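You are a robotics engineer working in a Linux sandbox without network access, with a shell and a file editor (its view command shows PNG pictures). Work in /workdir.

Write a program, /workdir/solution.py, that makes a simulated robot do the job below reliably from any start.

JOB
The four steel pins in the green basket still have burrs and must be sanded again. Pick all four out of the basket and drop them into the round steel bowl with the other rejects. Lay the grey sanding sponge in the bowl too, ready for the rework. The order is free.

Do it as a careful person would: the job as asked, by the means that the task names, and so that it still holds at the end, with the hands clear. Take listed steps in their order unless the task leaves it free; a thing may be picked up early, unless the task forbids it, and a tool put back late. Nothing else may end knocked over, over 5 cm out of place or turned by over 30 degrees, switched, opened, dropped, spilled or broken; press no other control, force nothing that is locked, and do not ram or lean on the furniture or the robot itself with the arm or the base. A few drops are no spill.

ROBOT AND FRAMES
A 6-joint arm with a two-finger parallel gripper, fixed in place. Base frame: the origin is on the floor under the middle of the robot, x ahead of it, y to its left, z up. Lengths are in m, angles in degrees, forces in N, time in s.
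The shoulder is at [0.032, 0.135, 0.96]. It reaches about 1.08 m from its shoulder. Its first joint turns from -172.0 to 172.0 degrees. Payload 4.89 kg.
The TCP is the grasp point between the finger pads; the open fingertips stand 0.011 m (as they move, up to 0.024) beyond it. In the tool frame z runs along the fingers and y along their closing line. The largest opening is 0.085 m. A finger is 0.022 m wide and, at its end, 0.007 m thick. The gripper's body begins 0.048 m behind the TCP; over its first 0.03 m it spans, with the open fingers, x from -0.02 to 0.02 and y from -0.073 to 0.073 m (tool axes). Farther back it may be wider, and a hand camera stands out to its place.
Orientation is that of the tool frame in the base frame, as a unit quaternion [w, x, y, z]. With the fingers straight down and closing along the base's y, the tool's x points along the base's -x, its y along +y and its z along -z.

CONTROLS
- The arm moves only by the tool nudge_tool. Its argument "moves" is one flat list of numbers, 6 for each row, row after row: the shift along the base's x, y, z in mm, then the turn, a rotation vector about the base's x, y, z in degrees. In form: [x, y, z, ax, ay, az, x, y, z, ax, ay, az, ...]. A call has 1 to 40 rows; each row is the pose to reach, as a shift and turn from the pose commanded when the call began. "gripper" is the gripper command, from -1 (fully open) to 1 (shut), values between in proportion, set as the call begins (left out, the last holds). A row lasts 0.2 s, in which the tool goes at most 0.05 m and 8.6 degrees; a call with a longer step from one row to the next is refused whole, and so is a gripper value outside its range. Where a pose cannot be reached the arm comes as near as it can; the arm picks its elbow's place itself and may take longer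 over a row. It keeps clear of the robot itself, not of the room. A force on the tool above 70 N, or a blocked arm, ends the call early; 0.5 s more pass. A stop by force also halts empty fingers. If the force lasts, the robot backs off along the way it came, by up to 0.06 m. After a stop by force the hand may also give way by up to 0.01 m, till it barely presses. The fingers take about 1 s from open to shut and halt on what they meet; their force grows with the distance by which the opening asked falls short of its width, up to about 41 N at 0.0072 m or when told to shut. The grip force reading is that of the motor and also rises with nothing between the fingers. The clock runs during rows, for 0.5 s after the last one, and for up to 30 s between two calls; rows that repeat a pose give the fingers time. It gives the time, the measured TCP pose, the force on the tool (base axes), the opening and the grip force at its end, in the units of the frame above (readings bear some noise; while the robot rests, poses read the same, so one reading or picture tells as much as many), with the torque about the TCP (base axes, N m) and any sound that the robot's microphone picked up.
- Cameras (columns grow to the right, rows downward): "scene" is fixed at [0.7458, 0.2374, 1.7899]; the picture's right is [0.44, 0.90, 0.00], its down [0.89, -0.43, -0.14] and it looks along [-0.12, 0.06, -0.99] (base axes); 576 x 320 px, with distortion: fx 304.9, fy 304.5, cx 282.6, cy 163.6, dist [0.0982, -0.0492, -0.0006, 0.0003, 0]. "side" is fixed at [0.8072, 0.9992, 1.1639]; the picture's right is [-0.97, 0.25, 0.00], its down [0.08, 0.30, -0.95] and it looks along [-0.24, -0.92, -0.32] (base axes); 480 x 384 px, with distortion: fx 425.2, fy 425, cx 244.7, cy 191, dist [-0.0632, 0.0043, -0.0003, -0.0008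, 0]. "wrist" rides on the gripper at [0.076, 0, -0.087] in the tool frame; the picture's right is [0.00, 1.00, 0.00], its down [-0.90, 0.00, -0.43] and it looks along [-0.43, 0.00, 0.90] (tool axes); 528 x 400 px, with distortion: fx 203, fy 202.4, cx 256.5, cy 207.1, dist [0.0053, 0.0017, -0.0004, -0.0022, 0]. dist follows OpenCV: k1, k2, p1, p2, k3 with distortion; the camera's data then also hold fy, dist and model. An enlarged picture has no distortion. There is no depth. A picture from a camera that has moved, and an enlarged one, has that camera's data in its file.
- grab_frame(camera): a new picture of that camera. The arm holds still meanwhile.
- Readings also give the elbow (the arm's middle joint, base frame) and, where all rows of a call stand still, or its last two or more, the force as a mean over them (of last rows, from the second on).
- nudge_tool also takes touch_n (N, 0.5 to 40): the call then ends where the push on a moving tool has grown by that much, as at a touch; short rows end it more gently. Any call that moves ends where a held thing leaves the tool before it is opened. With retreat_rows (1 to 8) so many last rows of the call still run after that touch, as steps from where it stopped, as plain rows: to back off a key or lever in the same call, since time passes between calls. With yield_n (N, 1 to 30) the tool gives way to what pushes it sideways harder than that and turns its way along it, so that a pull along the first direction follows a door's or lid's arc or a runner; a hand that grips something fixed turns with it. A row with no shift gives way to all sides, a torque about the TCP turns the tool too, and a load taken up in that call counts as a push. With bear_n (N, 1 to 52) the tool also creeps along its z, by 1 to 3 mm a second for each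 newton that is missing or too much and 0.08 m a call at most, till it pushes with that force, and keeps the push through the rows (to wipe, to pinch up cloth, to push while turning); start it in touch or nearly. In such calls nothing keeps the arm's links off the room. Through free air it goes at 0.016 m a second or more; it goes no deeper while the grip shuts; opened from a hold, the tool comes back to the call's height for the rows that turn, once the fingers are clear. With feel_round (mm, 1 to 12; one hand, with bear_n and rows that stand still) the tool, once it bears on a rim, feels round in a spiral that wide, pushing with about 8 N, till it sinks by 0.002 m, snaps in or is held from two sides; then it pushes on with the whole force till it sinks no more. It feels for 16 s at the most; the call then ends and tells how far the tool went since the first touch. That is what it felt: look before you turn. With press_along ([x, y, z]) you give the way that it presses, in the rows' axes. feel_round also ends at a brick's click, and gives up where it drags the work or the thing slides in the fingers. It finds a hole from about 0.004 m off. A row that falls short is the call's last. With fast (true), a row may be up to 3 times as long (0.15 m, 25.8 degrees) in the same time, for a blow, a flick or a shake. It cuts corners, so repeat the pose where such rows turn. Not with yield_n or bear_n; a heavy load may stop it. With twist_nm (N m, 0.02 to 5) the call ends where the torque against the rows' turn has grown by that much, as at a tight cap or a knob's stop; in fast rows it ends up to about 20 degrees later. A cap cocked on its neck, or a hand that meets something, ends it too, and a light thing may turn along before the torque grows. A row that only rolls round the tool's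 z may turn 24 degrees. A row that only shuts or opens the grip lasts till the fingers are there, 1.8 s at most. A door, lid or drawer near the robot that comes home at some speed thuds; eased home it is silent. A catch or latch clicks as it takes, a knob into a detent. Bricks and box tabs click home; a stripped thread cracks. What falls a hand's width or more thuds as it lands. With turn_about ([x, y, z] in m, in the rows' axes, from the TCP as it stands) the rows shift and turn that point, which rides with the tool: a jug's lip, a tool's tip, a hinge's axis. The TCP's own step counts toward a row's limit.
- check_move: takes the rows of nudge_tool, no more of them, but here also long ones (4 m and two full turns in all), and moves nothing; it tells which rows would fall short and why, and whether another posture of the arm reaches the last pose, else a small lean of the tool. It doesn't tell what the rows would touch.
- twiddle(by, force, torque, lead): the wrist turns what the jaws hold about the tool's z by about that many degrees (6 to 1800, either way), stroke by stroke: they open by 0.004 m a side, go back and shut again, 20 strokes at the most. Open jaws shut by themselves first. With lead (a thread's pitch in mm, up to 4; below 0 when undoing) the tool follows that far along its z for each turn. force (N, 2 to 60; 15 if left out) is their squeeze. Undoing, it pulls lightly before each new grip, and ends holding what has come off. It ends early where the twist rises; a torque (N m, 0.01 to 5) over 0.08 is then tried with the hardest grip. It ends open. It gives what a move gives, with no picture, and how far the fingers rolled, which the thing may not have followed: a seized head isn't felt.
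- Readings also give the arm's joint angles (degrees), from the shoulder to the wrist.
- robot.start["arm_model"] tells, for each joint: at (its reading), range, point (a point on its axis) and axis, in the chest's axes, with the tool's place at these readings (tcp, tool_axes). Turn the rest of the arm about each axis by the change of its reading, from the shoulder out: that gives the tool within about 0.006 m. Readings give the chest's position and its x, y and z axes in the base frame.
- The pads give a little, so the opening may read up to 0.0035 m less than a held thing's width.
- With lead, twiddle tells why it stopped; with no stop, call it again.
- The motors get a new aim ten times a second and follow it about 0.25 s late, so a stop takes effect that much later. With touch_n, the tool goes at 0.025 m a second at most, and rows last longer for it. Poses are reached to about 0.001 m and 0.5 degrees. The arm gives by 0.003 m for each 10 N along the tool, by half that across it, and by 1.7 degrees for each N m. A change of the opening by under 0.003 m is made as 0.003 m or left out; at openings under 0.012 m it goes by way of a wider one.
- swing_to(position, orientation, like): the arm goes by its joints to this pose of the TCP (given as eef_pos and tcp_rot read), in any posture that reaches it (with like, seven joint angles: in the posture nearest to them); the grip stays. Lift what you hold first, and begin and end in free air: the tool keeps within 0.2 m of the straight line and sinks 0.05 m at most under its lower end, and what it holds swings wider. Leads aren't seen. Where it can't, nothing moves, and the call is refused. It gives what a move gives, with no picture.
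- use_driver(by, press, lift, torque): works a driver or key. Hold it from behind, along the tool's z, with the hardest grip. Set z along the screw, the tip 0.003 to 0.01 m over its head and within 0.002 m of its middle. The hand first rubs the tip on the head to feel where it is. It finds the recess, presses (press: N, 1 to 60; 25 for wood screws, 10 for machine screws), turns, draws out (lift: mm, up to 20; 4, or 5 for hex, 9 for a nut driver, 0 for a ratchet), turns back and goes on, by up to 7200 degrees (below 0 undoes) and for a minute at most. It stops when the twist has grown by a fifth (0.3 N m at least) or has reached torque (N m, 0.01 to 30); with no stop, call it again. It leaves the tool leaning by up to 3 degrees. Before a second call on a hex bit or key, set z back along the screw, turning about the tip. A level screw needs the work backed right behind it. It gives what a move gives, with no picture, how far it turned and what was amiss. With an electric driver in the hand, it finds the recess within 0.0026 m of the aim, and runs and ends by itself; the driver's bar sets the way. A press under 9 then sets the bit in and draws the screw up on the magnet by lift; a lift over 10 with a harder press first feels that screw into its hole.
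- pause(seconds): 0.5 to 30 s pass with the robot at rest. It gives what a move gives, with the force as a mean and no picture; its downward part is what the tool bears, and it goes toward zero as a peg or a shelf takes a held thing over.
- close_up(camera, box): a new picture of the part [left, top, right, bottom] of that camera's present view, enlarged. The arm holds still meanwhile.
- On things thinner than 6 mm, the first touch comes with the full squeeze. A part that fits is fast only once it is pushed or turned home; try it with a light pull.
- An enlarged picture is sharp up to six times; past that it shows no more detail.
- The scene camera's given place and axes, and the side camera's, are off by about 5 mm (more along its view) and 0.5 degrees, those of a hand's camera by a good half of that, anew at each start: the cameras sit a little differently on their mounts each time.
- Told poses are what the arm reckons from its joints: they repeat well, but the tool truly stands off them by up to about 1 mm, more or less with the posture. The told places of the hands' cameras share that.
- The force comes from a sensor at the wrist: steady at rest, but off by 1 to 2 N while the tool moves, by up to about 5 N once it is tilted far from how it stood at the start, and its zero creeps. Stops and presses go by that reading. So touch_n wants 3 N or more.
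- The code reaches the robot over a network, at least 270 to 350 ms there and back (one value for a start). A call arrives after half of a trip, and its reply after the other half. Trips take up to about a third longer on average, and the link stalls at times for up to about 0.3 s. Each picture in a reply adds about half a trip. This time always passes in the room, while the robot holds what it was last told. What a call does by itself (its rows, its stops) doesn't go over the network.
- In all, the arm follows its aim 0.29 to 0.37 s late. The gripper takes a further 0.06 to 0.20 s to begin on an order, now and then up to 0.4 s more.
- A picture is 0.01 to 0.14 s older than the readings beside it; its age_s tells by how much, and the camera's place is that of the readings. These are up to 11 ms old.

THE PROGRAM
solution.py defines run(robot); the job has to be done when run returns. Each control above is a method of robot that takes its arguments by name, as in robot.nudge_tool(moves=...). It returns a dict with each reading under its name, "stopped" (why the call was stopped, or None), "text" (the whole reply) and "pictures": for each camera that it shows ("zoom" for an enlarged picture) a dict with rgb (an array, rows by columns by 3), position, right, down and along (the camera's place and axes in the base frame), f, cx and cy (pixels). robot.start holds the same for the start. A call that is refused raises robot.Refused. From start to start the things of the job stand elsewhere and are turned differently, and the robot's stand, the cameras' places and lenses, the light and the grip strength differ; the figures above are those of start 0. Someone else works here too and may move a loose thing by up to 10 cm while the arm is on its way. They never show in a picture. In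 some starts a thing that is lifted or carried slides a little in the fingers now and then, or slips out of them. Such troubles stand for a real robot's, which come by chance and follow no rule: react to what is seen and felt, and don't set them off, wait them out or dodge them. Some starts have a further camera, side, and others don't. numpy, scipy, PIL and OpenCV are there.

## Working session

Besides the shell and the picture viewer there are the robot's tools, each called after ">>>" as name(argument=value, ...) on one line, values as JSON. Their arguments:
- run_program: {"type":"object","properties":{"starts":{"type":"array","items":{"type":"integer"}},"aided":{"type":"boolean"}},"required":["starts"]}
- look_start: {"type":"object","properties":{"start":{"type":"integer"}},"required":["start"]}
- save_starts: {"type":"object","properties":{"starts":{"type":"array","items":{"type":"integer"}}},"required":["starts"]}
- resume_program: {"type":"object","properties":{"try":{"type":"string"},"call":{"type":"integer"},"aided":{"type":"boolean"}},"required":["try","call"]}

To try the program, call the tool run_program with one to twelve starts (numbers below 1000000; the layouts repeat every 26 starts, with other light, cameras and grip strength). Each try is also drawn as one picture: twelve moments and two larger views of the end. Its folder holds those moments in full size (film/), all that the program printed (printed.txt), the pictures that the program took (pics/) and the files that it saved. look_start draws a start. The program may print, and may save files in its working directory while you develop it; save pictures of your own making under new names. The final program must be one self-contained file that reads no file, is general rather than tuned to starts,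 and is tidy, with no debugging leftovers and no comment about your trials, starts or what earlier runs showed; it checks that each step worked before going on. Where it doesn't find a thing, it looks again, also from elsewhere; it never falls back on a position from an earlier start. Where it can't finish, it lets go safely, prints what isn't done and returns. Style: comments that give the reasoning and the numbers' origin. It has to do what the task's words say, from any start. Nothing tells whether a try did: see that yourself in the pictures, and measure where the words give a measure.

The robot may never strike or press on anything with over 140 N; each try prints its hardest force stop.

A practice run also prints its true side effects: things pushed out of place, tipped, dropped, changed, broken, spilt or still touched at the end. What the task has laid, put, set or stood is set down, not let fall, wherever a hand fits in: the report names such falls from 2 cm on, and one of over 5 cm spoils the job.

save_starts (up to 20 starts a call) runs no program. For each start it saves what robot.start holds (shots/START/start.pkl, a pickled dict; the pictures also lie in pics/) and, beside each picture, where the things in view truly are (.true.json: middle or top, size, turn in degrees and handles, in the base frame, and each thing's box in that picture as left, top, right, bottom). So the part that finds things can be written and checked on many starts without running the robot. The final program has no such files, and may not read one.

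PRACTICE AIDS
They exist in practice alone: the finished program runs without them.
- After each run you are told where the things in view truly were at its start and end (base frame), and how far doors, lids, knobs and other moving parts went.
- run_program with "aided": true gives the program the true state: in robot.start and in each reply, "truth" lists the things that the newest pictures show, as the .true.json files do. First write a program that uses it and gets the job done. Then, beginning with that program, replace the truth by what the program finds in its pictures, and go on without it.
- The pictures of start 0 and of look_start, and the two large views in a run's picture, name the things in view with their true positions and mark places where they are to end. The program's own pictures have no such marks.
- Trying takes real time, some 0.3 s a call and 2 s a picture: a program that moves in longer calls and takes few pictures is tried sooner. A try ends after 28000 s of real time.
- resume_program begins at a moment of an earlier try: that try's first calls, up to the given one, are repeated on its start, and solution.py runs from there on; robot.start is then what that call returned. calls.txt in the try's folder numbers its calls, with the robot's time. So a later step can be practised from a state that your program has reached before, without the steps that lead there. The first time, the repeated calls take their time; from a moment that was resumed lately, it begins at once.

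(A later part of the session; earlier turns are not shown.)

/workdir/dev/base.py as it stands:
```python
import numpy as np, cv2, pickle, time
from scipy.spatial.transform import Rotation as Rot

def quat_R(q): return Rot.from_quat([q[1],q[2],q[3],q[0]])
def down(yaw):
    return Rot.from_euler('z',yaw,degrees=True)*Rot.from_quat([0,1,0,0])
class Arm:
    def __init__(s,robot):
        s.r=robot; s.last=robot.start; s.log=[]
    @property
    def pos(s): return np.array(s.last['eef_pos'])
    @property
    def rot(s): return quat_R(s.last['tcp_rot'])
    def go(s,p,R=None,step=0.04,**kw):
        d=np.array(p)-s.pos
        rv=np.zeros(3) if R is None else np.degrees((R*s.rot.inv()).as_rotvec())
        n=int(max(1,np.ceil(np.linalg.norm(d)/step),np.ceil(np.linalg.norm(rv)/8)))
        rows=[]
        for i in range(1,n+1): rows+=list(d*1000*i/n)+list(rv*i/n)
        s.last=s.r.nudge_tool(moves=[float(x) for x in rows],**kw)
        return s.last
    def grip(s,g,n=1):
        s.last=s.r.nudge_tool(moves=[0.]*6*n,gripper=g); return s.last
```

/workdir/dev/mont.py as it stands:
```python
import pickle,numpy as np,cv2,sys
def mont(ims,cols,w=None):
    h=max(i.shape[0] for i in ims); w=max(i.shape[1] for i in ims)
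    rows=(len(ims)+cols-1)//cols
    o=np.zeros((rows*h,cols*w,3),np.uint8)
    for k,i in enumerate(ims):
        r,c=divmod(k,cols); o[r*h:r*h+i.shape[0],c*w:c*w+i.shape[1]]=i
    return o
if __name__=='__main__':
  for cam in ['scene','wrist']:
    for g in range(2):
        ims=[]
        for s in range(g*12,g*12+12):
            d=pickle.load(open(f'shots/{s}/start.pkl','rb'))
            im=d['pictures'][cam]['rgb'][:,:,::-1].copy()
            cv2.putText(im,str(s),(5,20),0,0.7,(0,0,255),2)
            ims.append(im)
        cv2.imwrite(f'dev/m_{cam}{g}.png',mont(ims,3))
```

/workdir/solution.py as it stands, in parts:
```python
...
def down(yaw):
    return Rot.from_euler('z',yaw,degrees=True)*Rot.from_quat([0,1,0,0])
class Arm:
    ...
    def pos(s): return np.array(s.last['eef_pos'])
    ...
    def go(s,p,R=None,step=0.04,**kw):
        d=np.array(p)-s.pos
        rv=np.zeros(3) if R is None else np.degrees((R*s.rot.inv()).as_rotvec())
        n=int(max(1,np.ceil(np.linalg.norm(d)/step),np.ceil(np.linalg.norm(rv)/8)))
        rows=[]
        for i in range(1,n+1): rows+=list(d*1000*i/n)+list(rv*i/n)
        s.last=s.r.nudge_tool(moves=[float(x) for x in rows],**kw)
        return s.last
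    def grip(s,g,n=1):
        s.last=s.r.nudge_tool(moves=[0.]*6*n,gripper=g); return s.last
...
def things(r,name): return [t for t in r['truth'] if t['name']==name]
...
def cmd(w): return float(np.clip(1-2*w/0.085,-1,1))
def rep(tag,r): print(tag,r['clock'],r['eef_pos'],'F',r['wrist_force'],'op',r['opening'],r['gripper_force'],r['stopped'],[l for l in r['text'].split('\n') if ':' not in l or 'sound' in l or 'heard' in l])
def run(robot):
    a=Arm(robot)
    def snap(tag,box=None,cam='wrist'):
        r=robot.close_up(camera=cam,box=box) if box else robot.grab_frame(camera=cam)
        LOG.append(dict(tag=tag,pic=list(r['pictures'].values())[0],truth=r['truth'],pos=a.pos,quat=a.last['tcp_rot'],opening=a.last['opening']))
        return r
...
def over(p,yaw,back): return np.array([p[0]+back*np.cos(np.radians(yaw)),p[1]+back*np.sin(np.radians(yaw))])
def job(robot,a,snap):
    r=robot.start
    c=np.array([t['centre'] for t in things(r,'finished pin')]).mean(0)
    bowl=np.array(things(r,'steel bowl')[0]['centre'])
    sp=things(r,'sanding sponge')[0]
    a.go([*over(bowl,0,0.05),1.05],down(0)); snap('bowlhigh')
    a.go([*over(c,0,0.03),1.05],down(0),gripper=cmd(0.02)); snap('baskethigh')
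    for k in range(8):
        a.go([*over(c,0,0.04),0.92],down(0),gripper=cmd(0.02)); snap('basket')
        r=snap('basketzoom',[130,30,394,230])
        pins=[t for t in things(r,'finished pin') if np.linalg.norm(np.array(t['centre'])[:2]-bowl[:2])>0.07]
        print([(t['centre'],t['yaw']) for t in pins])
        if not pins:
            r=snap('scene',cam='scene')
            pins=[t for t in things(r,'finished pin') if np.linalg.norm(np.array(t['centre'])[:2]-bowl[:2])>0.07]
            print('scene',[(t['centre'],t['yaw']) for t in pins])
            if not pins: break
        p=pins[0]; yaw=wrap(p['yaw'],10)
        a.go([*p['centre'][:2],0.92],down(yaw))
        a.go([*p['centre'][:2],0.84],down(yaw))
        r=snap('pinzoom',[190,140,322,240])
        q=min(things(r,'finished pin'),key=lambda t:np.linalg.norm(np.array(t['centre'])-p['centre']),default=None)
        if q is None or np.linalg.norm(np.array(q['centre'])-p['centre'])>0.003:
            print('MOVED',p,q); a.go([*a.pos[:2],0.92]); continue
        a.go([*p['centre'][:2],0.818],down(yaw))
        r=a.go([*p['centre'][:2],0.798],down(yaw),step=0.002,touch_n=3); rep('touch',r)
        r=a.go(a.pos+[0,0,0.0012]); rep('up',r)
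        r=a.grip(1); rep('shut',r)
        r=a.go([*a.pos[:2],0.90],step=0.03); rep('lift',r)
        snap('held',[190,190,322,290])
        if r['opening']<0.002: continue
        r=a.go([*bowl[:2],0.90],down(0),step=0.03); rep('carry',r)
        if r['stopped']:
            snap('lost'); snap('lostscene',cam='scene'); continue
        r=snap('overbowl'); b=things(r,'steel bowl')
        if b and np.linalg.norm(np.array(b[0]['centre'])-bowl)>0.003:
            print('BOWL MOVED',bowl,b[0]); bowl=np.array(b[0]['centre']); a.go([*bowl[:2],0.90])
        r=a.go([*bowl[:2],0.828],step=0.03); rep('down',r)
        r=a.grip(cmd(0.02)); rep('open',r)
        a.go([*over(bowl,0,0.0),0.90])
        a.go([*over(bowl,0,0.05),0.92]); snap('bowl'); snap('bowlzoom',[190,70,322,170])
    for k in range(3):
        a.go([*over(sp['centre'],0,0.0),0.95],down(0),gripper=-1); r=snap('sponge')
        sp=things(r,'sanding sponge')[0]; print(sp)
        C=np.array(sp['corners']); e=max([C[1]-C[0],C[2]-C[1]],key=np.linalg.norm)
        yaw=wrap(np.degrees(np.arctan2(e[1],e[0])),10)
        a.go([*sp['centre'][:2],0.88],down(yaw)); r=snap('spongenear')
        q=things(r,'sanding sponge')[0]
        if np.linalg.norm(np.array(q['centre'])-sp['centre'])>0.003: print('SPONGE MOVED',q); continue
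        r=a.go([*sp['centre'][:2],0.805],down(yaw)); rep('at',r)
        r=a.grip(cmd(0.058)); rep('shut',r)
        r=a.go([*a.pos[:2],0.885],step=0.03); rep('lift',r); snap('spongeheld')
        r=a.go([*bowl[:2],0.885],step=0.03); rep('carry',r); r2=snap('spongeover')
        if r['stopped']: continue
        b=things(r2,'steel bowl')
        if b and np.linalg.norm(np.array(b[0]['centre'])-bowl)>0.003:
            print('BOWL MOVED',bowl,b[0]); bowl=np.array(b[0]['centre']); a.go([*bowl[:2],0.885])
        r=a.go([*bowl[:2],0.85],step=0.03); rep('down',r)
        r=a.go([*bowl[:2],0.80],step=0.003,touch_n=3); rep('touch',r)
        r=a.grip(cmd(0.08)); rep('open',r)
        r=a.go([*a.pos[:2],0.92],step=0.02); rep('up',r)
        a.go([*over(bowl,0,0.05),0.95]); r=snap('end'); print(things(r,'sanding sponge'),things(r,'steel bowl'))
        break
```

View /workdir/runs/004_start0/film.png

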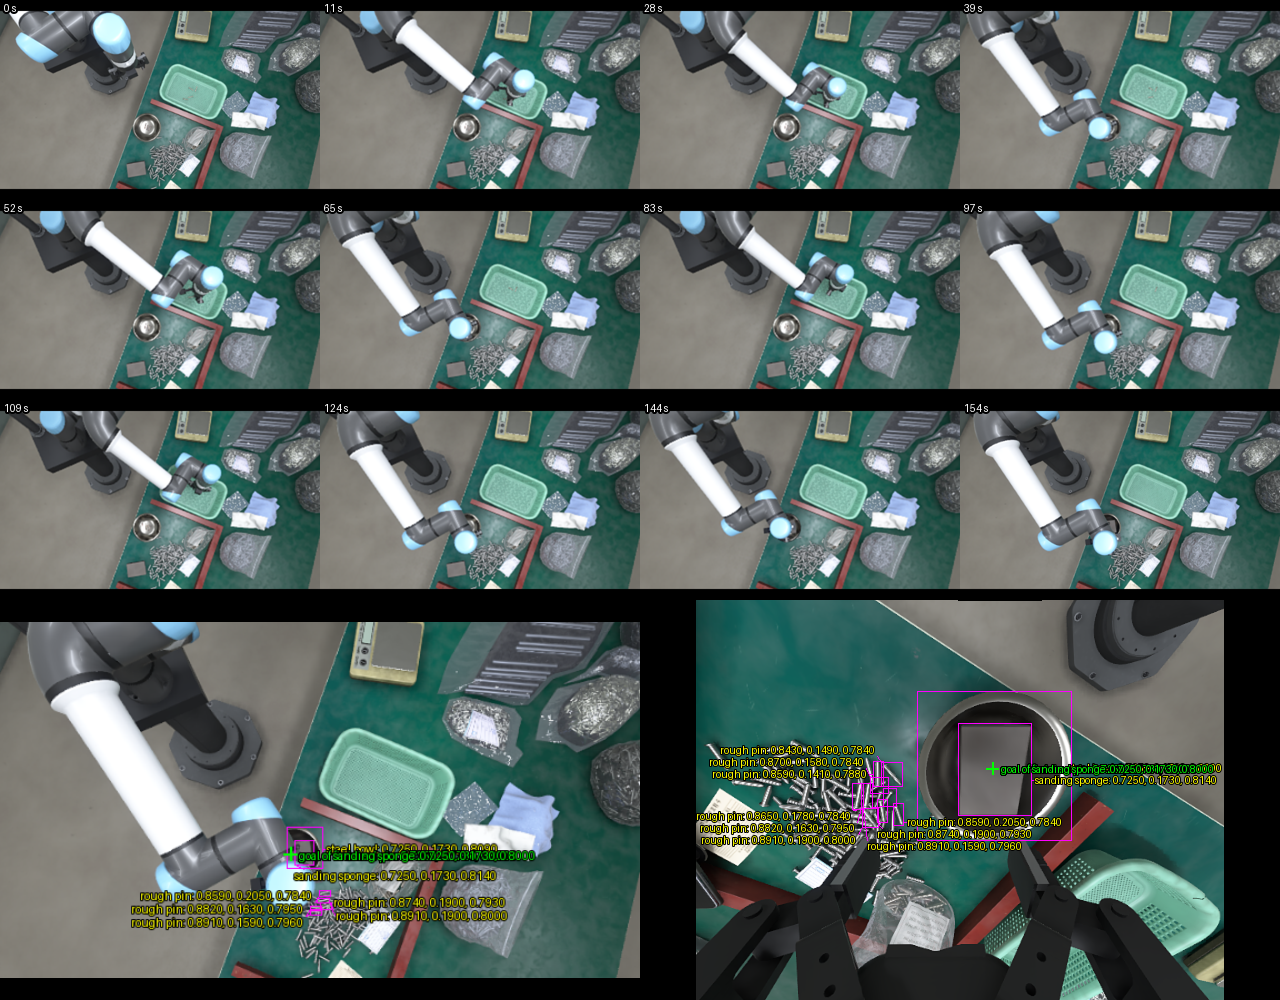

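```bash
cd /workdir; ls runs/004_start0; head -12 runs/004_start0/printed.txt | cut -c1-170; python3 - <<'E'
import sys,glob; sys.path.insert(0,'/workdir/dev')
from mont import *
L=pickle.load(open('/workdir/runs/004_start0/log.pkl','rb'))
print([(i,l['tag']) for i,l in enumerate(L)])
idx=[4,5,6,29,-5,-4,-3,-2,-1]
cv2.imwrite('/workdir/dev/v.png',mont([L[i]['pic']['rgb'][:,:,::-1] for i in idx],3))
E
```

```text
calls.txt
film
film.png
log.pkl
pics
printed.txt
solution.py
[([0.674, 0.448, 0.787], 53.0), ([0.674, 0.48, 0.787], -104.0), ([0.633, 0.506, 0.787], 30.0), ([0.648, 0.531, 0.787], -47.0)]
touch 15.7 [0.6739, 0.4481, 0.8119] F [-0.2, 0.3, -0.7] op 0.0195 0.1 stopped in row 5: the force on the tool changed by as much as was asked; the commanded pose now lies
up 16.8 [0.6741, 0.448, 0.8129] F [0.1, -0.5, -0.8] op 0.0195 0.1 None []
shut 18.3 [0.6743, 0.448, 0.8143] F [-0.4, 0.0, 3.0] op 0.0 30.8 None []
lift 19.6 [0.674, 0.4481, 0.8783] F [-0.2, -0.1, -0.5] op 0.0 32.9 stopped in row 3: the held thing left the tool; the commanded pose is now the measured one []
[([0.674, 0.448, 0.787], 53.0), ([0.676, 0.48, 0.787], -106.0), ([0.633, 0.506, 0.787], 30.0), ([0.648, 0.531, 0.787], -47.0)]
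touch 31.0 [0.6736, 0.4475, 0.807] F [-0.1, 0.1, 0.7] op 0.02 0.2 stopped in row 8: the force on the tool changed by as much as was asked; the commanded pose now lies on 
up 32.1 [0.6736, 0.4476, 0.8082] F [0.2, 0.3, 0.1] op 0.02 0.1 None []
shut 33.8 [0.6737, 0.4476, 0.8081] F [-0.2, 0.1, -0.8] op 0.0064 39.6 None []
lift 35.4 [0.6736, 0.4476, 0.9003] F [-0.4, 0.6, -0.6] op 0.0064 39.6 None []
carry 38.8 [0.725, 0.1728, 0.8996] F [-0.2, 0.7, 0.0] op 0.0064 39.6 None []
down 40.7 [0.7252, 0.1733, 0.828] F [-0.3, 0.6, -0.4] op 0.0064 39.4 None []
[(0, 'bowlhigh'), (1, 'baskethigh'), (2, 'basket'), (3, 'basketzoom'), (4, 'pinzoom'), (5, 'held'), (6, 'basket'), (7, 'basketzoom'), (8, 'pinzoom'), (9, 'held'), (10, 'overbowl'), (11, 'bowl'), (12, 'bowlzoom'), (13, 'basket'), (14, 'basketzoom'), (15, 'pinzoom'), (16, 'held'), (17, 'overbowl'), (18, 'bowl'), (19, 'bowlzoom'), (20, 'basket'), (21, 'basketzoom'), (22, 'pinzoom'), (23, 'held'), (24, 'overbowl'), (25, 'bowl'), (26, 'bowlzoom'), (27, 'basket'), (28, 'basketzoom'), (29, 'pinzoom'), (30, 'held'), (31, 'overbowl'), (32, 'bowl'), (33, 'bowlzoom'), (34, 'basket'), (35, 'basketzoom'), (36, 'scene'), (37, 'sponge'), (38, 'spongenear'), (39, 'spongeheld'), (40, 'spongeover'), (41, 'end')]
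```

View /workdir/dev/v.png

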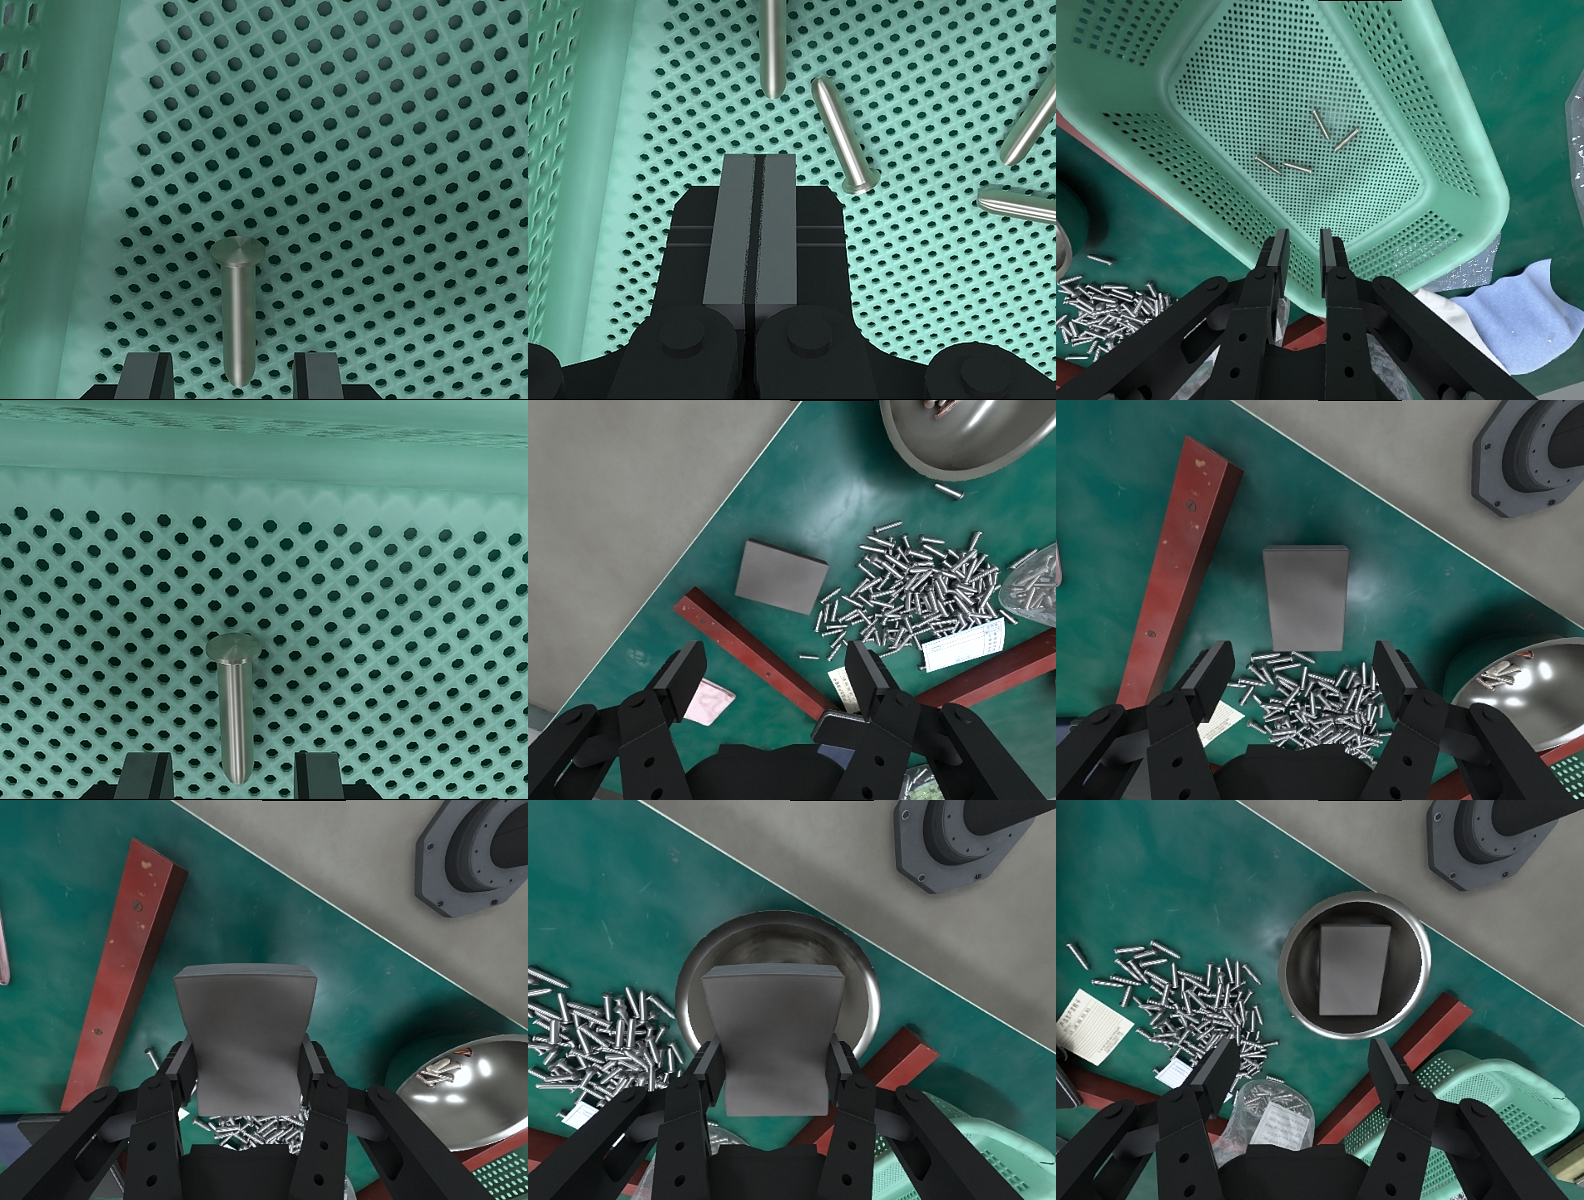

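```bash
cd /workdir; python3 - <<'E'
s=open('solution.py').read()
s=s.replace('''def rep(tag,r): print(tag,r['clock'],r['eef_pos'],'F',r['wrist_force'],'op',r['opening'],r['gripper_force'],r['stopped'],[l for l in r['text'].split('\\n') if ':' not in l or 'sound' in l or 'heard' in l])''',
'''FL=open('notes.txt','w')
def print(*a): FL.write(' '.join(map(str,a))+'\\n'); FL.flush()
KEYS=['stopped', 'text', 'clock', 'eef_pos', 'tcp_rot', 'wrist_force', 'wrist_torque', 'opening', 'gripper_force', 'joint angles', 'elbow', "joints allow a turn about the tool's z of", 'chest position', 'chest axes', 'truth', 'pictures']
def rep(tag,r): print(tag,r['clock'],r['eef_pos'],'F',r['wrist_force'],'op',r['opening'],r['gripper_force'],(r['stopped'] or '')[:60],{k:v for k,v in r.items() if k not in KEYS})
def plan(pins):
    best=None
    for p in pins:
        u=np.array([np.cos(np.radians(p['yaw'])),np.sin(np.radians(p['yaw']))]); n=np.array([-u[1],u[0]])
        for sh in (0,.002,-.002,.004):
            c=np.array(p['centre'][:2])+sh*u; cl=0.01
            for q in pins:
                if q is p: continue
                v=np.array([np.cos(np.radians(q['yaw'])),np.sin(np.radians(q['yaw']))])
                P=np.array(q['centre'][:2])+np.linspace(-.013,.013,9)[:,None]*v-c
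                d=np.hypot(np.maximum(abs(P@u)-.011,0),np.maximum(abs(P@n)-.017,0)).min()-.004
                cl=min(cl,d)
            sc=cl-abs(sh)*.3
            if best is None or sc>best[0]: best=(sc,p,c)
    return best[1],best[2]''')
s=s.replace("p=pins[0]; yaw","p,g=plan(pins); yaw")
s=s.replace("a.go([*p['centre'][:2],0.818]","a.go([*g,0.818]").replace("a.go([*p['centre'][:2],0.798]","a.go([*g,0.796]")
s=s.replace("for k in range(8):","for k in range(10):")
s=s.replace("if r['opening']<0.002: continue","if r['opening']<0.002 or r['stopped']: continue")
s=s.replace("""        a.go([*over(c,0,0.04),0.92],down(0),gripper=cmd(0.02)); snap('basket')""","""        if a.pos[2]<0.895: a.go([*a.pos[:2],0.90])
        a.go([*over(c,0,0.04),0.92],down(0),gripper=cmd(0.02)); snap('basket')""")
s=s.replace("snap('lost'); snap('lostscene',cam='scene'); continue","a.grip(cmd(.02),10); r=snap('lost'); print('LOST',things(r,'finished pin')); r=snap('lostscene',cam='scene'); print('LOST',things(r,'finished pin')); continue")
s=s.replace("""        r=a.go([*bowl[:2],0.885],step=0.03); rep('carry',r); r2""","""        if r['stopped']: continue
        r=a.go([*bowl[:2],0.885],step=0.03); rep('carry',r); r2""")
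s=s.replace("""    for k in range(3):
        a.go([*over(sp""","""    for k in range(4):
        a.go([*a.pos[:2],0.95],gripper=-1)
        a.go([*over(sp""")
s=s.replace("sp=things(r,'sanding sponge')[0]; print(sp)","sp=(things(r,'sanding sponge') or things(snap('scene',cam='scene'),'sanding sponge'))[0]; print(sp)")
open('solution.py','w').write(s)
E
cp solution.py dev/aided.py
```

```text
(no output)
```

>>> run_program(starts=[1,2,3,4,5,6,7,8,9,10,11,12], aided=true)

```text
start 1: the program ran to its end; ended at 162 s after 105 calls; force stops 0; side effects: none; picture: runs/005_start1/film.png
truly, at the start (base frame, m): finished pin middle [0.639, 0.554, 0.787], turned 53.0 degrees; steel bowl middle [0.689, 0.279, 0.809], turned -45.0 degrees; finished pin middle [0.639, 0.586, 0.787], turned -104.0 degrees; finished pin middle [0.598, 0.612, 0.787], turned 30.0 degrees; finished pin middle [0.612, 0.637, 0.787], turned -47.0 degrees; sanding sponge middle [0.868, 0.129, 0.793]; rejected pin middle [0.677, 0.271, 0.788], turned -37.0 degrees; rejected pin middle [0.691, 0.278, 0.788], turned 140.0 degrees
truly, at the end (base frame, m): finished pin middle [0.686, 0.279, 0.794], turned 15.0 degrees; steel bowl middle [0.689, 0.279, 0.809], turned -45.0 degrees; finished pin middle [0.685, 0.267, 0.791], turned -155.0 degrees; finished pin middle [0.694, 0.311, 0.788], turned -32.0 degrees; finished pin middle [0.694, 0.302, 0.788], turned -28.0 degrees; sanding sponge middle [0.689, 0.279, 0.814]; rough pin middle [0.771, 0.312, 0.784], turned -111.0 degrees; rough pin middle [0.808, 0.255, 0.784], turned 107.0 degrees; rough pin middle [0.823, 0.248, 0.788], turned -108.0 degrees; rough pin middle [0.839, 0.296, 0.793], turned 75.0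 degrees; rough pin middle [0.823, 0.311, 0.784], turned 81.0 degrees; rough pin middle [0.83, 0.285, 0.784], turned 36.0 degrees; rough pin middle [0.847, 0.269, 0.795], turned -120.0 degrees; rough pin middle [0.834, 0.264, 0.784], turned 13.0 degrees; rough pin middle [0.856, 0.296, 0.8], turned -93.0 degrees; rough pin middle [0.833, 0.241, 0.784], turned -101.0 degrees

start 2: the program ran to its end; ended at 150 s after 105 calls; force stops 0; side effects: none; picture: runs/005_start2/film.png
truly, at the start (base frame, m): finished pin middle [0.639, 0.484, 0.787], turned 53.0 degrees; steel bowl middle [0.689, 0.209, 0.809], turned -45.0 degrees; finished pin middle [0.639, 0.515, 0.787], turned -104.0 degrees; finished pin middle [0.597, 0.541, 0.787], turned 30.0 degrees; finished pin middle [0.612, 0.566, 0.787], turned -47.0 degrees; sanding sponge middle [0.868, 0.059, 0.793]; on-off key middle [0.261, 0.642, 0.817], slid to -0.0 (shut 0.0, open 0.002); tare key middle [0.231, 0.663, 0.817], slid to -0.0 (shut 0.0, open 0.002); green basket middle [0.62, 0.528, 0.817], turned -50.0 degrees; parts scale middle [0.251, 0.728, 0.802], turned -35.0 degrees
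truly, at the end (base frame, m): finished pin middle [0.686, 0.211, 0.795], turned 2.0 degrees; steel bowl middle [0.689, 0.209, 0.809], turned -45.0 degrees; finished pin middle [0.683, 0.202, 0.792], turned -177.0 degrees; finished pin middle [0.688, 0.224, 0.788], turned -36.0 degrees; finished pin middle [0.689, 0.219, 0.793], turned -7.0 degrees; sanding sponge middle [0.689, 0.209, 0.814]; rough pin middle [0.771, 0.241, 0.784], turned -111.0 degrees; rough pin middle [0.808, 0.185, 0.784], turned 107.0 degrees; rough pin middle [0.823, 0.177, 0.788], turned -108.0 degrees; rough pin middle [0.839, 0.226, 0.793], turned 75.0 degrees; rough pin middle [0.823, 0.241, 0.784], turned 81.0 degrees; rough pin middle [0.83, 0.214, 0.784], turned 36.0 degrees; rough pin middle [0.846, 0.198, 0.795], turned -120.0 degrees; rough pin middle [0.834, 0.193, 0.784], turned 13.0 degrees; rough pin middle [0.856, 0.226, 0.8], turned -93.0 degrees; rough pin middle [0.841, 0.211, 0.784], turned 45.0 degrees
truly, parts that move: on-off key slides from 0 (shut) to 2 (open) mm: -0 at the start, -0 to -0 on the way, -0 at the end; tare key slides from 0 (shut) to 2 (open) mm: -0 at the start, -0 to -0 on the way, -0 at the end

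start 3: the program ran to its end; ended at 150 s after 105 calls; force stops 0; side effects: none; picture: runs/005_start3/film.png
truly, at the start (base frame, m): finished pin middle [0.71, 0.554, 0.787], turned 53.0 degrees; steel bowl middle [0.76, 0.28, 0.809], turned -45.0 degrees; finished pin middle [0.709, 0.586, 0.787], turned -104.0 degrees; finished pin middle [0.668, 0.612, 0.787], turned 30.0 degrees; finished pin middle [0.683, 0.637, 0.787], turned -47.0 degrees; sanding sponge middle [0.938, 0.13, 0.793]; rejected pin middle [0.748, 0.272, 0.788], turned -37.0 degrees; rejected pin middle [0.761, 0.278, 0.788], turned 140.0 degrees; rejected pin middle [0.77, 0.289, 0.788], turned -51.0 degrees
truly, at the end (base frame, m): finished pin middle [0.749, 0.277, 0.793], turned -6.0 degrees; steel bowl middle [0.76, 0.28, 0.809], turned -45.0 degrees; finished pin middle [0.755, 0.266, 0.794], turned -156.0 degrees; finished pin middle [0.767, 0.302, 0.788], turned -49.0 degrees; finished pin middle [0.759, 0.286, 0.788], turned -35.0 degrees; sanding sponge middle [0.76, 0.28, 0.814]; rough pin middle [0.842, 0.312, 0.784], turned -111.0 degrees; rough pin middle [0.878, 0.256, 0.784], turned 107.0 degrees; rough pin middle [0.894, 0.248, 0.788], turned -108.0 degrees; rough pin middle [0.909, 0.297, 0.793], turned 75.0 degrees; rough pin middle [0.894, 0.312, 0.784], turned 81.0 degrees; rough pin middle [0.901, 0.285, 0.784], turned 36.0 degrees; rough pin middle [0.917, 0.269, 0.795], turned -120.0 degrees; rough pin middle [0.905, 0.264, 0.784], turned 13.0 degrees; rough pin middle [0.926, 0.297, 0.8], turned -93.0 degrees; rough pin middle [0.912, 0.282, 0.784], turned 45.0 degrees

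start 4: the program ran to its end; ended at 151 s after 105 calls; force stops 0; side effects: none; picture: runs/005_start4/film.png
truly, at the start (base frame, m): finished pin middle [0.674, 0.519, 0.787], turned 53.0 degrees; steel bowl middle [0.725, 0.244, 0.809], turned -45.0 degrees; finished pin middle [0.674, 0.55, 0.787], turned -104.0 degrees; finished pin middle [0.633, 0.576, 0.787], turned 30.0 degrees; finished pin middle [0.648, 0.601, 0.787], turned -47.0 degrees; sanding sponge middle [0.903, 0.094, 0.793]; rejected pin middle [0.713, 0.236, 0.788], turned -37.0 degrees; rejected pin middle [0.726, 0.243, 0.788], turned 140.0 degrees; rejected pin middle [0.735, 0.254, 0.788], turned -51.0 degrees; green basket middle [0.655, 0.564, 0.817], turned -51.0 degrees; rough pin middle [0.806, 0.276, 0.784], turned -111.0 degrees
truly, at the end (base frame, m): finished pin middle [0.725, 0.258, 0.788], turned -34.0 degrees; steel bowl middle [0.725, 0.244, 0.809], turned -45.0 degrees; finished pin middle [0.725, 0.236, 0.794], turned 176.0 degrees; finished pin middle [0.74, 0.272, 0.788], turned -56.0 degrees; finished pin middle [0.739, 0.259, 0.788], turned -51.0 degrees; sanding sponge middle [0.726, 0.244, 0.814]; rough pin middle [0.806, 0.276, 0.784], turned -111.0 degrees; rough pin middle [0.843, 0.22, 0.784], turned 107.0 degrees; rough pin middle [0.859, 0.212, 0.788], turned -108.0 degrees; rough pin middle [0.874, 0.261, 0.793], turned 75.0 degrees; rough pin middle [0.859, 0.276, 0.784], turned 81.0 degrees; rough pin middle [0.865, 0.249, 0.784], turned 36.0 degrees; rough pin middle [0.882, 0.233, 0.795], turned -120.0 degrees; rough pin middle [0.87, 0.228, 0.784], turned 13.0 degrees; rough pin middle [0.891, 0.261, 0.8], turned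 -93.0 degrees; rough pin middle [0.891, 0.229, 0.796], turned -125.0 degrees

start 5: the program ran to its end; ended at 156 s after 105 calls; force stops 0; side effects: none; picture: runs/005_start5/film.png
truly, at the start (base frame, m): finished pin middle [0.674, 0.448, 0.787], turned 53.0 degrees; steel bowl middle [0.725, 0.174, 0.809], turned -45.0 degrees; finished pin middle [0.674, 0.48, 0.787], turned -104.0 degrees; finished pin middle [0.633, 0.506, 0.787], turned 30.0 degrees; finished pin middle [0.648, 0.531, 0.787], turned -47.0 degrees; sanding sponge middle [0.903, 0.024, 0.793]; rejected pin middle [0.713, 0.166, 0.788], turned -37.0 degrees; rejected pin middle [0.726, 0.172, 0.788], turned 140.0 degrees; rejected pin middle [0.735, 0.183, 0.788], turned -51.0 degrees
truly, at the end (base frame, m): finished pin middle [0.728, 0.18, 0.788], turned -20.0 degrees; steel bowl middle [0.725, 0.174, 0.809], turned -45.0 degrees; finished pin middle [0.713, 0.158, 0.788], turned 150.0 degrees; finished pin middle [0.741, 0.2, 0.788], turned -60.0 degrees; finished pin middle [0.73, 0.199, 0.788], turned -51.0 degrees; sanding sponge middle [0.724, 0.173, 0.814]; rejected pin middle [0.725, 0.17, 0.788], turned 142.0 degrees; rough pin middle [0.806, 0.206, 0.784], turned -111.0 degrees; rough pin middle [0.843, 0.15, 0.784], turned 107.0 degrees; rough pin middle [0.859, 0.142, 0.788], turned -108.0 degrees; rough pin middle [0.874, 0.191, 0.793], turned 75.0 degrees; rough pin middle [0.858, 0.206, 0.784], turned 81.0 degrees; rough pin middle [0.865, 0.179, 0.784], turned 36.0 degrees; rough pin middle [0.882, 0.163, 0.795], turned -120.0 degrees; rough pin middle [0.87, 0.158, 0.784], turned 13.0 degrees; rough pin middle [0.891, 0.191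, 0.8], turned -93.0 degrees

start 6: the program ran to its end; ended at 152 s after 105 calls; force stops 0; side effects: none; picture: runs/005_start6/film.png
truly, at the start (base frame, m): finished pin middle [0.639, 0.554, 0.787], turned 53.0 degrees; steel bowl middle [0.689, 0.279, 0.809], turned -45.0 degrees; finished pin middle [0.639, 0.586, 0.787], turned -104.0 degrees; finished pin middle [0.598, 0.612, 0.787], turned 30.0 degrees; finished pin middle [0.612, 0.637, 0.787], turned -47.0 degrees; sanding sponge middle [0.868, 0.129, 0.793]; on-off key middle [0.262, 0.712, 0.817], slid to -0.0 (shut 0.0, open 0.002); tare key middle [0.231, 0.733, 0.817], slid to -0.0 (shut 0.0, open 0.002); parts scale middle [0.251, 0.798, 0.802], turned -35.0 degrees
truly, at the end (base frame, m): finished pin middle [0.689, 0.285, 0.793], turned 1.0 degrees; steel bowl middle [0.689, 0.279, 0.809], turned -45.0 degrees; finished pin middle [0.684, 0.273, 0.788], turned 133.0 degrees; finished pin middle [0.701, 0.306, 0.788], turned -52.0 degrees; finished pin middle [0.702, 0.293, 0.788], turned -47.0 degrees; sanding sponge middle [0.689, 0.279, 0.813]; rough pin middle [0.771, 0.312, 0.784], turned -111.0 degrees; rough pin middle [0.808, 0.255, 0.784], turned 107.0 degrees; rough pin middle [0.823, 0.248, 0.788], turned -108.0 degrees; rough pin middle [0.839, 0.296, 0.793], turned 75.0 degrees; rough pin middle [0.823, 0.311, 0.784], turned 81.0 degrees; rough pin middle [0.83, 0.285, 0.784], turned 36.0 degrees; rough pin middle [0.847, 0.269, 0.795], turned -120.0 degrees; rough pin middle [0.834, 0.264, 0.784], turned 13.0 degrees; rough pin middle [0.856, 0.296, 0.8], turned -93.0 degrees; rough pin middle [0.856, 0.265, 0.796], turned -125.0 degrees
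truly, parts that move: on-off key slides from 0 (shut) to 2 (open) mm: -0 at the start, -0 to -0 on the way, -0 at the end; tare key slides from 0 (shut) to 2 (open) mm: -0 at the start, -0 to -0 on the way, -0 at the end

start 7: the program ran to its end; ended at 150 s after 105 calls; force stops 0; side effects: none; picture: runs/005_start7/film.png
truly, at the start (base frame, m): finished pin middle [0.639, 0.483, 0.787], turned 53.0 degrees; steel bowl middle [0.689, 0.209, 0.809], turned -45.0 degrees; finished pin middle [0.639, 0.515, 0.787], turned -104.0 degrees; finished pin middle [0.598, 0.541, 0.787], turned 30.0 degrees; finished pin middle [0.612, 0.566, 0.787], turned -47.0 degrees; sanding sponge middle [0.868, 0.059, 0.793]; rejected pin middle [0.677, 0.201, 0.788], turned -37.0 degrees; rejected pin middle [0.691, 0.207, 0.788], turned 140.0 degrees; rejected pin middle [0.699, 0.218, 0.788], turned -51.0 degrees; rough pin middle [0.771, 0.241, 0.784], turned -111.0 degrees; rough pin middle [0.808, 0.185, 0.784], turned 107.0 degrees; rough pin middle [0.823, 0.177, 0.788], turned -108.0 degrees; rough pin middle [0.823, 0.241, 0.784], turned 81.0 degrees; rough pin middle [0.83, 0.214, 0.784], turned 36.0 degrees; rough pin middle [0.839, 0.226, 0.793], turned 75.0 degrees; green basket middle [0.62, 0.528, 0.817], turned -51.0 degrees
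truly, at the end (base frame, m): finished pin middle [0.694, 0.214, 0.788], turned -32.0 degrees; steel bowl middle [0.689, 0.209, 0.809], turned -45.0 degrees; finished pin middle [0.682, 0.2, 0.788], turned 133.0 degrees; finished pin middle [0.693, 0.237, 0.788], turned -36.0 degrees; finished pin middle [0.692, 0.228, 0.788], turned -31.0 degrees; sanding sponge middle [0.689, 0.208, 0.814]; rough pin middle [0.771, 0.241, 0.784], turned -111.0 degrees; rough pin middle [0.808, 0.185, 0.784], turned 107.0 degrees; rough pin middle [0.823, 0.177, 0.788], turned -108.0 degrees; rough pin middle [0.839, 0.226, 0.793], turned 75.0 degrees; rough pin middle [0.823, 0.241, 0.784], turned 81.0 degrees; rough pin middle [0.83, 0.214, 0.784], turned 36.0 degrees; rough pin middle [0.847, 0.198, 0.795], turned -120.0 degrees; rough pin middle [0.834, 0.193, 0.784], turned 13.0 degrees; rough pin middle [0.856, 0.226, 0.8], turned -93.0 degrees; rough pin middle [0.856, 0.194, 0.796], turned -125.0 degrees

start 8: the program ran to its end; ended at 153 s after 105 calls; force stops 0; side effects: none; picture: runs/005_start8/film.png
truly, at the start (base frame, m): finished pin middle [0.71, 0.554, 0.787], turned 53.0 degrees; steel bowl middle [0.76, 0.279, 0.809], turned -45.0 degrees; finished pin middle [0.71, 0.586, 0.787], turned -104.0 degrees; finished pin middle [0.668, 0.612, 0.787], turned 30.0 degrees; finished pin middle [0.683, 0.637, 0.787], turned -47.0 degrees; sanding sponge middle [0.938, 0.129, 0.793]; rejected pin middle [0.748, 0.271, 0.788], turned -37.0 degrees; rejected pin middle [0.761, 0.278, 0.788], turned 140.0 degrees; rejected pin middle [0.77, 0.289, 0.788], turned -51.0 degrees
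truly, at the end (base frame, m): finished pin middle [0.764, 0.249, 0.788], turned 29.0 degrees; steel bowl middle [0.76, 0.279, 0.809], turned -45.0 degrees; finished pin middle [0.756, 0.28, 0.794], turned -179.0 degrees; finished pin middle [0.757, 0.296, 0.793], turned -3.0 degrees; finished pin middle [0.76, 0.288, 0.794], turned 1.0 degrees; sanding sponge middle [0.761, 0.28, 0.814]; rough pin middle [0.842, 0.312, 0.784], turned -111.0 degrees; rough pin middle [0.878, 0.255, 0.784], turned 107.0 degrees; rough pin middle [0.894, 0.248, 0.788], turned -108.0 degrees; rough pin middle [0.909, 0.296, 0.793], turned 75.0 degrees; rough pin middle [0.894, 0.311, 0.784], turned 81.0 degrees; rough pin middle [0.901, 0.285, 0.784], turned 36.0 degrees; rough pin middle [0.917, 0.269, 0.795], turned -120.0 degrees; rough pin middle [0.905, 0.264, 0.784], turned 13.0 degrees; rough pin middle [0.926, 0.296, 0.8], turned -93.0 degrees; rough pin middle [0.927, 0.265, 0.796], turned -125.0 degrees

start 9: the program ran to its end; ended at 146 s after 105 calls; force stops 0; side effects: none; picture: runs/005_start9/film.png
truly, at the start (base frame, m): finished pin middle [0.674, 0.519, 0.787], turned 53.0 degrees; steel bowl middle [0.725, 0.244, 0.809], turned -45.0 degrees; finished pin middle [0.674, 0.551, 0.787], turned -104.0 degrees; finished pin middle [0.633, 0.576, 0.787], turned 30.0 degrees; finished pin middle [0.648, 0.602, 0.787], turned -47.0 degrees; sanding sponge middle [0.903, 0.094, 0.793]; rejected pin middle [0.713, 0.236, 0.788], turned -37.0 degrees
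truly, at the end (base frame, m): finished pin middle [0.722, 0.248, 0.794], turned 0.0 degrees; steel bowl middle [0.725, 0.244, 0.809], turned -45.0 degrees; finished pin middle [0.72, 0.237, 0.792], turned 177.0 degrees; finished pin middle [0.725, 0.257, 0.788], turned -39.0 degrees; finished pin middle [0.73, 0.256, 0.795], turned -3.0 degrees; sanding sponge middle [0.725, 0.244, 0.814]; rough pin middle [0.806, 0.277, 0.784], turned -111.0 degrees; rough pin middle [0.843, 0.22, 0.784], turned 107.0 degrees; rough pin middle [0.859, 0.213, 0.788], turned -108.0 degrees; rough pin middle [0.874, 0.261, 0.793], turned 75.0 degrees; rough pin middle [0.858, 0.276, 0.784], turned 81.0 degrees; rough pin middle [0.865, 0.249, 0.784], turned 36.0 degrees; rough pin middle [0.882, 0.234, 0.795], turned -120.0 degrees; rough pin middle [0.87, 0.229, 0.784], turned 13.0 degrees; rough pin middle [0.891, 0.261, 0.8], turned -93.0 degrees; rough pin middle [0.891, 0.23, 0.796], turned -125.0 degrees

start 10: the program ran to its end; ended at 160 s after 105 calls; force stops 0; side effects: none; picture: runs/005_start10/film.png
truly, at the start (base frame, m): finished pin middle [0.674, 0.448, 0.787], turned 53.0 degrees; steel bowl middle [0.725, 0.173, 0.809], turned -45.0 degrees; finished pin middle [0.674, 0.48, 0.787], turned -104.0 degrees; finished pin middle [0.633, 0.506, 0.787], turned 30.0 degrees; finished pin middle [0.648, 0.531, 0.787], turned -47.0 degrees; sanding sponge middle [0.903, 0.023, 0.793]; on-off key middle [0.297, 0.606, 0.817], slid to -0.0 (shut 0.0, open 0.002); tare key middle [0.267, 0.627, 0.817], slid to -0.0 (shut 0.0, open 0.002); parts scale middle [0.286, 0.692, 0.802], turned -35.0 degrees; green basket middle [0.655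, 0.493, 0.817], turned -51.0 degrees
truly, at the end (base frame, m): finished pin middle [0.722, 0.178, 0.794], turned 0.0 degrees; steel bowl middle [0.725, 0.173, 0.809], turned -45.0 degrees; finished pin middle [0.726, 0.171, 0.795], turned 178.0 degrees; finished pin middle [0.726, 0.185, 0.788], turned -41.0 degrees; finished pin middle [0.729, 0.185, 0.795], turned -6.0 degrees; sanding sponge middle [0.725, 0.173, 0.813]; rejected pin middle [0.725, 0.171, 0.788], turned 139.0 degrees; rough pin middle [0.806, 0.206, 0.784], turned -111.0 degrees; rejected pin middle [0.712, 0.164, 0.788], turned -36.0 degrees; rough pin middle [0.843, 0.149, 0.784], turned 107.0 degrees; rough pin middle [0.859, 0.141, 0.788], turned -108.0 degrees; rough pin middle [0.874, 0.19, 0.793], turned 75.0 degrees; rough pin middle [0.859, 0.205, 0.784], turned 81.0 degrees; rough pin middle [0.865, 0.178, 0.784], turned 36.0 degrees; rough pin middle [0.882, 0.163, 0.795], turned -120.0 degrees; rough pin middle [0.87, 0.158, 0.784], turned 13.0 degrees
truly, parts that move: on-off key slides from 0 (shut) to 2 (open) mm: -0 at the start, -0 to -0 on the way, -0 at the end; tare key slides from 0 (shut) to 2 (open) mm: -0 at the start, -0 to -0 on the way, -0 at the end

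start 11: the program ran to its end; ended at 153 s after 105 calls; force stops 0; side effects: none; picture: runs/005_start11/film.png
truly, at the start (base frame, m): finished pin middle [0.639, 0.554, 0.787], turned 53.0 degrees; steel bowl middle [0.689, 0.279, 0.809], turned -45.0 degrees; finished pin middle [0.639, 0.586, 0.787], turned -104.0 degrees; finished pin middle [0.598, 0.612, 0.787], turned 30.0 degrees; finished pin middle [0.612, 0.637, 0.787], turned -47.0 degrees; sanding sponge middle [0.868, 0.129, 0.793]; green basket middle [0.62, 0.599, 0.817], turned -51.0 degrees; on-off key middle [0.262, 0.712, 0.817], slid to -0.0 (shut 0.0, open 0.002); rejected pin middle [0.677, 0.271, 0.788], turned -37.0 degrees; tare key middle [0.231, 0.733, 0.817], slid to -0.0 (shut 0.0, open 0.002); rejected pin middle [0.691, 0.278, 0.788], turned 140.0 degrees; rejected pin middle [0.699, 0.289, 0.788], turned -51.0 degrees
truly, at the end (base frame, m): finished pin middle [0.694, 0.281, 0.794], turned 8.0 degrees; steel bowl middle [0.689, 0.279, 0.809], turned -45.0 degrees; finished pin middle [0.69, 0.267, 0.795], turned -156.0 degrees; finished pin middle [0.689, 0.287, 0.788], turned -39.0 degrees; finished pin middle [0.687, 0.287, 0.795], turned 2.0 degrees; sanding sponge middle [0.69, 0.279, 0.814]; rough pin middle [0.771, 0.312, 0.784], turned -111.0 degrees; rough pin middle [0.808, 0.255, 0.784], turned 107.0 degrees; rough pin middle [0.823, 0.248, 0.788], turned -108.0 degrees; rough pin middle [0.839, 0.296, 0.793], turned 75.0 degrees; rough pin middle [0.823, 0.311, 0.784], turned 81.0 degrees; rough pin middle [0.83, 0.285, 0.784], turned 36.0 degrees; rough pin middle [0.847, 0.269, 0.795], turned -120.0 degrees; rough pin middle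 [0.834, 0.264, 0.784], turned 13.0 degrees; rough pin middle [0.856, 0.296, 0.8], turned -93.0 degrees; rough pin middle [0.833, 0.241, 0.784], turned -101.0 degrees
truly, parts that move: on-off key slides from 0 (shut) to 2 (open) mm: -0 at the start, -0 to -0 on the way, -0 at the end; tare key slides from 0 (shut) to 2 (open) mm: -0 at the start, -0 to -0 on the way, -0 at the end

start 12: the program ran to its end; ended at 149 s after 105 calls; force stops 0; side effects: none; picture: runs/005_start12/film.png
truly, at the start (base frame, m): finished pin middle [0.639, 0.483, 0.787], turned 53.0 degrees; steel bowl middle [0.689, 0.209, 0.809], turned -45.0 degrees; finished pin middle [0.639, 0.515, 0.787], turned -104.0 degrees; finished pin middle [0.598, 0.541, 0.787], turned 30.0 degrees; finished pin middle [0.612, 0.566, 0.787], turned -47.0 degrees; sanding sponge middle [0.868, 0.059, 0.793]
truly, at the end (base frame, m): finished pin middle [0.7, 0.224, 0.788], turned -35.0 degrees; steel bowl middle [0.689, 0.209, 0.809], turned -45.0 degrees; finished pin middle [0.695, 0.209, 0.788], turned 156.0 degrees; finished pin middle [0.699, 0.238, 0.788], turned -56.0 degrees; finished pin middle [0.693, 0.219, 0.788], turned -30.0 degrees; sanding sponge middle [0.688, 0.209, 0.814]; rough pin middle [0.808, 0.185, 0.784], turned 107.0 degrees; rough pin middle [0.823, 0.177, 0.788], turned -108.0 degrees; rough pin middle [0.839, 0.226, 0.793], turned 75.0 degrees; rough pin middle [0.823, 0.241, 0.784], turned 81.0 degrees; rough pin middle [0.83, 0.214, 0.784], turned 36.0 degrees; rough pin middle [0.847, 0.198, 0.795], turned -120.0 degrees; rough pin middle [0.834, 0.193, 0.784], turned 13.0 degrees; rough pin middle [0.856, 0.226, 0.8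], turned -93.0 degrees; rough pin middle [0.841, 0.211, 0.784], turned 45.0 degrees; rough pin middle [0.856, 0.194, 0.796], turned -125.0 degrees
```

```bash
cd /workdir; grep -h -E "MOVED|LOST|left|sound|heard" runs/005_*/notes.txt | cut -c1-200 | head -20; echo; for k in touch shut lift carry down; do grep -h "^$k" runs/005_*/notes.txt | awk '{print $1,$5,$11,$12}' | sed 's/]//' | awk '{printf "%s %.3f %s %.0f\n",$1,$2,$3,$4}' | sort | uniq -c | sort -rn | head -8; done; cat runs/005_start8/notes.txt | tail -12 | cut -c1-150; du -sh runs; df -h . | tail -1
```

```text
     17 touch 0.807 0.0199 0
      6 touch 0.807 0.02 0
      4 touch 0.808 0.02 0
      4 touch 0.807 0.0201 0
      3 touch 0.807 0.0203 0
      3 touch 0.807 0.0198 0
      3 touch 0.806 0.0201 0
      3 touch 0.806 0.02 0
      5 shut 0.808 0.0062 39
      4 shut 0.809 0.0064 27
      4 shut 0.808 0.0064 24
      4 shut 0.808 0.0063 26
      4 shut 0.807 0.0065 31
      4 shut 0.807 0.0064 25
      3 shut 0.808 0.0065 37
      3 shut 0.808 0.0064 40
      4 lift 0.900 0.0064 40
      4 lift 0.900 0.0064 25
      4 lift 0.900 0.0062 40
      4 lift 0.884 0.0592 3
      3 lift 0.900 0.0064 21
      3 lift 0.900 0.0063 26
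      3 lift 0.900 0.0062 39
      2 lift 0.901 0.0065 37
      5 carry 0.900 0.0062 39
      4 carry 0.900 0.0065 31
      4 carry 0.900 0.0064 40
      4 carry 0.900 0.0064 27
      4 carry 0.900 0.0064 24
      4 carry 0.900 0.0063 26
      2 carry 0.901 0.0064 37
      2 carry 0.901 0.0064 25
      4 down 0.828 0.0064 25
      4 down 0.828 0.0062 39
      3 down 0.828 0.0065 37
      3 down 0.828 0.0064 40
      3 down 0.828 0.0064 24
      3 down 0.828 0.0063 26
      3 down 0.828 0.0062 40
      2 down 0.850 0.0592 3
[]
scene []
{'name': 'sanding sponge', 'centre': [0.938, 0.129, 0.793], 'corners': [[0.985, 0.166, 0.793], [0.92, 0.186, 0.792], [0.891, 0.092, 0.792], [0.957, 0.
at 135.6 [0.9375, 0.1285, 0.8053] F [0.2, 0.0, 0.8] op 0.0848 0.1  {}
shut 137.1 [0.9376, 0.1284, 0.8067] F [0.1, 0.3, 2.9] op 0.0592 4.1  {'mean force': [0.08, 0.03, 2.22]}
lift 138.8 [0.9378, 0.1288, 0.8835] F [-0.5, 0.3, 0.2] op 0.0588 2.9  {}
carry 141.9 [0.7601, 0.2788, 0.8848] F [0.2, 0.2, 0.3] op 0.0588 2.9  {}
down 143.8 [0.7598, 0.2794, 0.85] F [0.2, 0.2, 0.4] op 0.0588 2.0  {}
touch 146.9 [0.7602, 0.279, 0.8254] F [0.5, 0.3, 2.1] op 0.0592 3.6 stopped in row 11: the force on the tool changed by as much  {'stopped in row 11':
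open 148.5 [0.7603, 0.2791, 0.8247] F [0.4, 0.5, 0.6] op 0.0799 0.0  {'mean force': [0.31, 0.35, 1.09]}
up 150.5 [0.7602, 0.2792, 0.92] F [0.1, 0.2, 0.3] op 0.0799 0.1  {}
[{'name': 'sanding sponge', 'centre': [0.761, 0.28, 0.814], 'corners': [[0.808, 0.316, 0.817], [0.743, 0.337, 0.814], [0.714, 0.243, 0.823], [0.779, 0
543M	runs
/dev/vda        252G  2.0G   80G   3% /
```

```bash
cd /workdir; cat dev/base.py > solution.py; cat >> solution.py <<'E'
def cmd(w): return float(np.clip(1-2*w/0.085,-1,1))
def run(robot):
    a=Arm(robot); L=[]
    cam=robot.start['pictures']['side']
    p=np.array([0.62,0.40,0.93])
    d=p-cam['position']; az=np.degrees(np.arctan2(d[1],d[0]))
    q=p+[0,0,0.09]-cam['position']
    u=cam['cx']+cam['f']*(q@cam['right'])/(q@cam['along']); v=cam['cy']+cam['f']*(q@cam['down'])/(q@cam['along'])
    box=[u-125,max(0,v-100),u+125,max(0,v-100)+200]
    for yaw,w in [(az+180,0.085),(az+180,0.042),(az+180,0.02),(az+90,0.02)]:
        a.go(p,down(yaw),gripper=cmd(w)); a.grip(cmd(w),5)
        r=robot.close_up(camera='side',box=[float(b) for b in box]); r2=robot.grab_frame(camera='wrist')
        L.append(dict(pic=r['pictures']['zoom'],wrist=r2['pictures']['wrist'],pos=a.pos,quat=a.last['tcp_rot'],w=w))
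    for w in [0.06,0.055,0.05,0.045,0.04]: pass
    pickle.dump(L,open('log.pkl','wb'))
E
```

```text
(no output)
```

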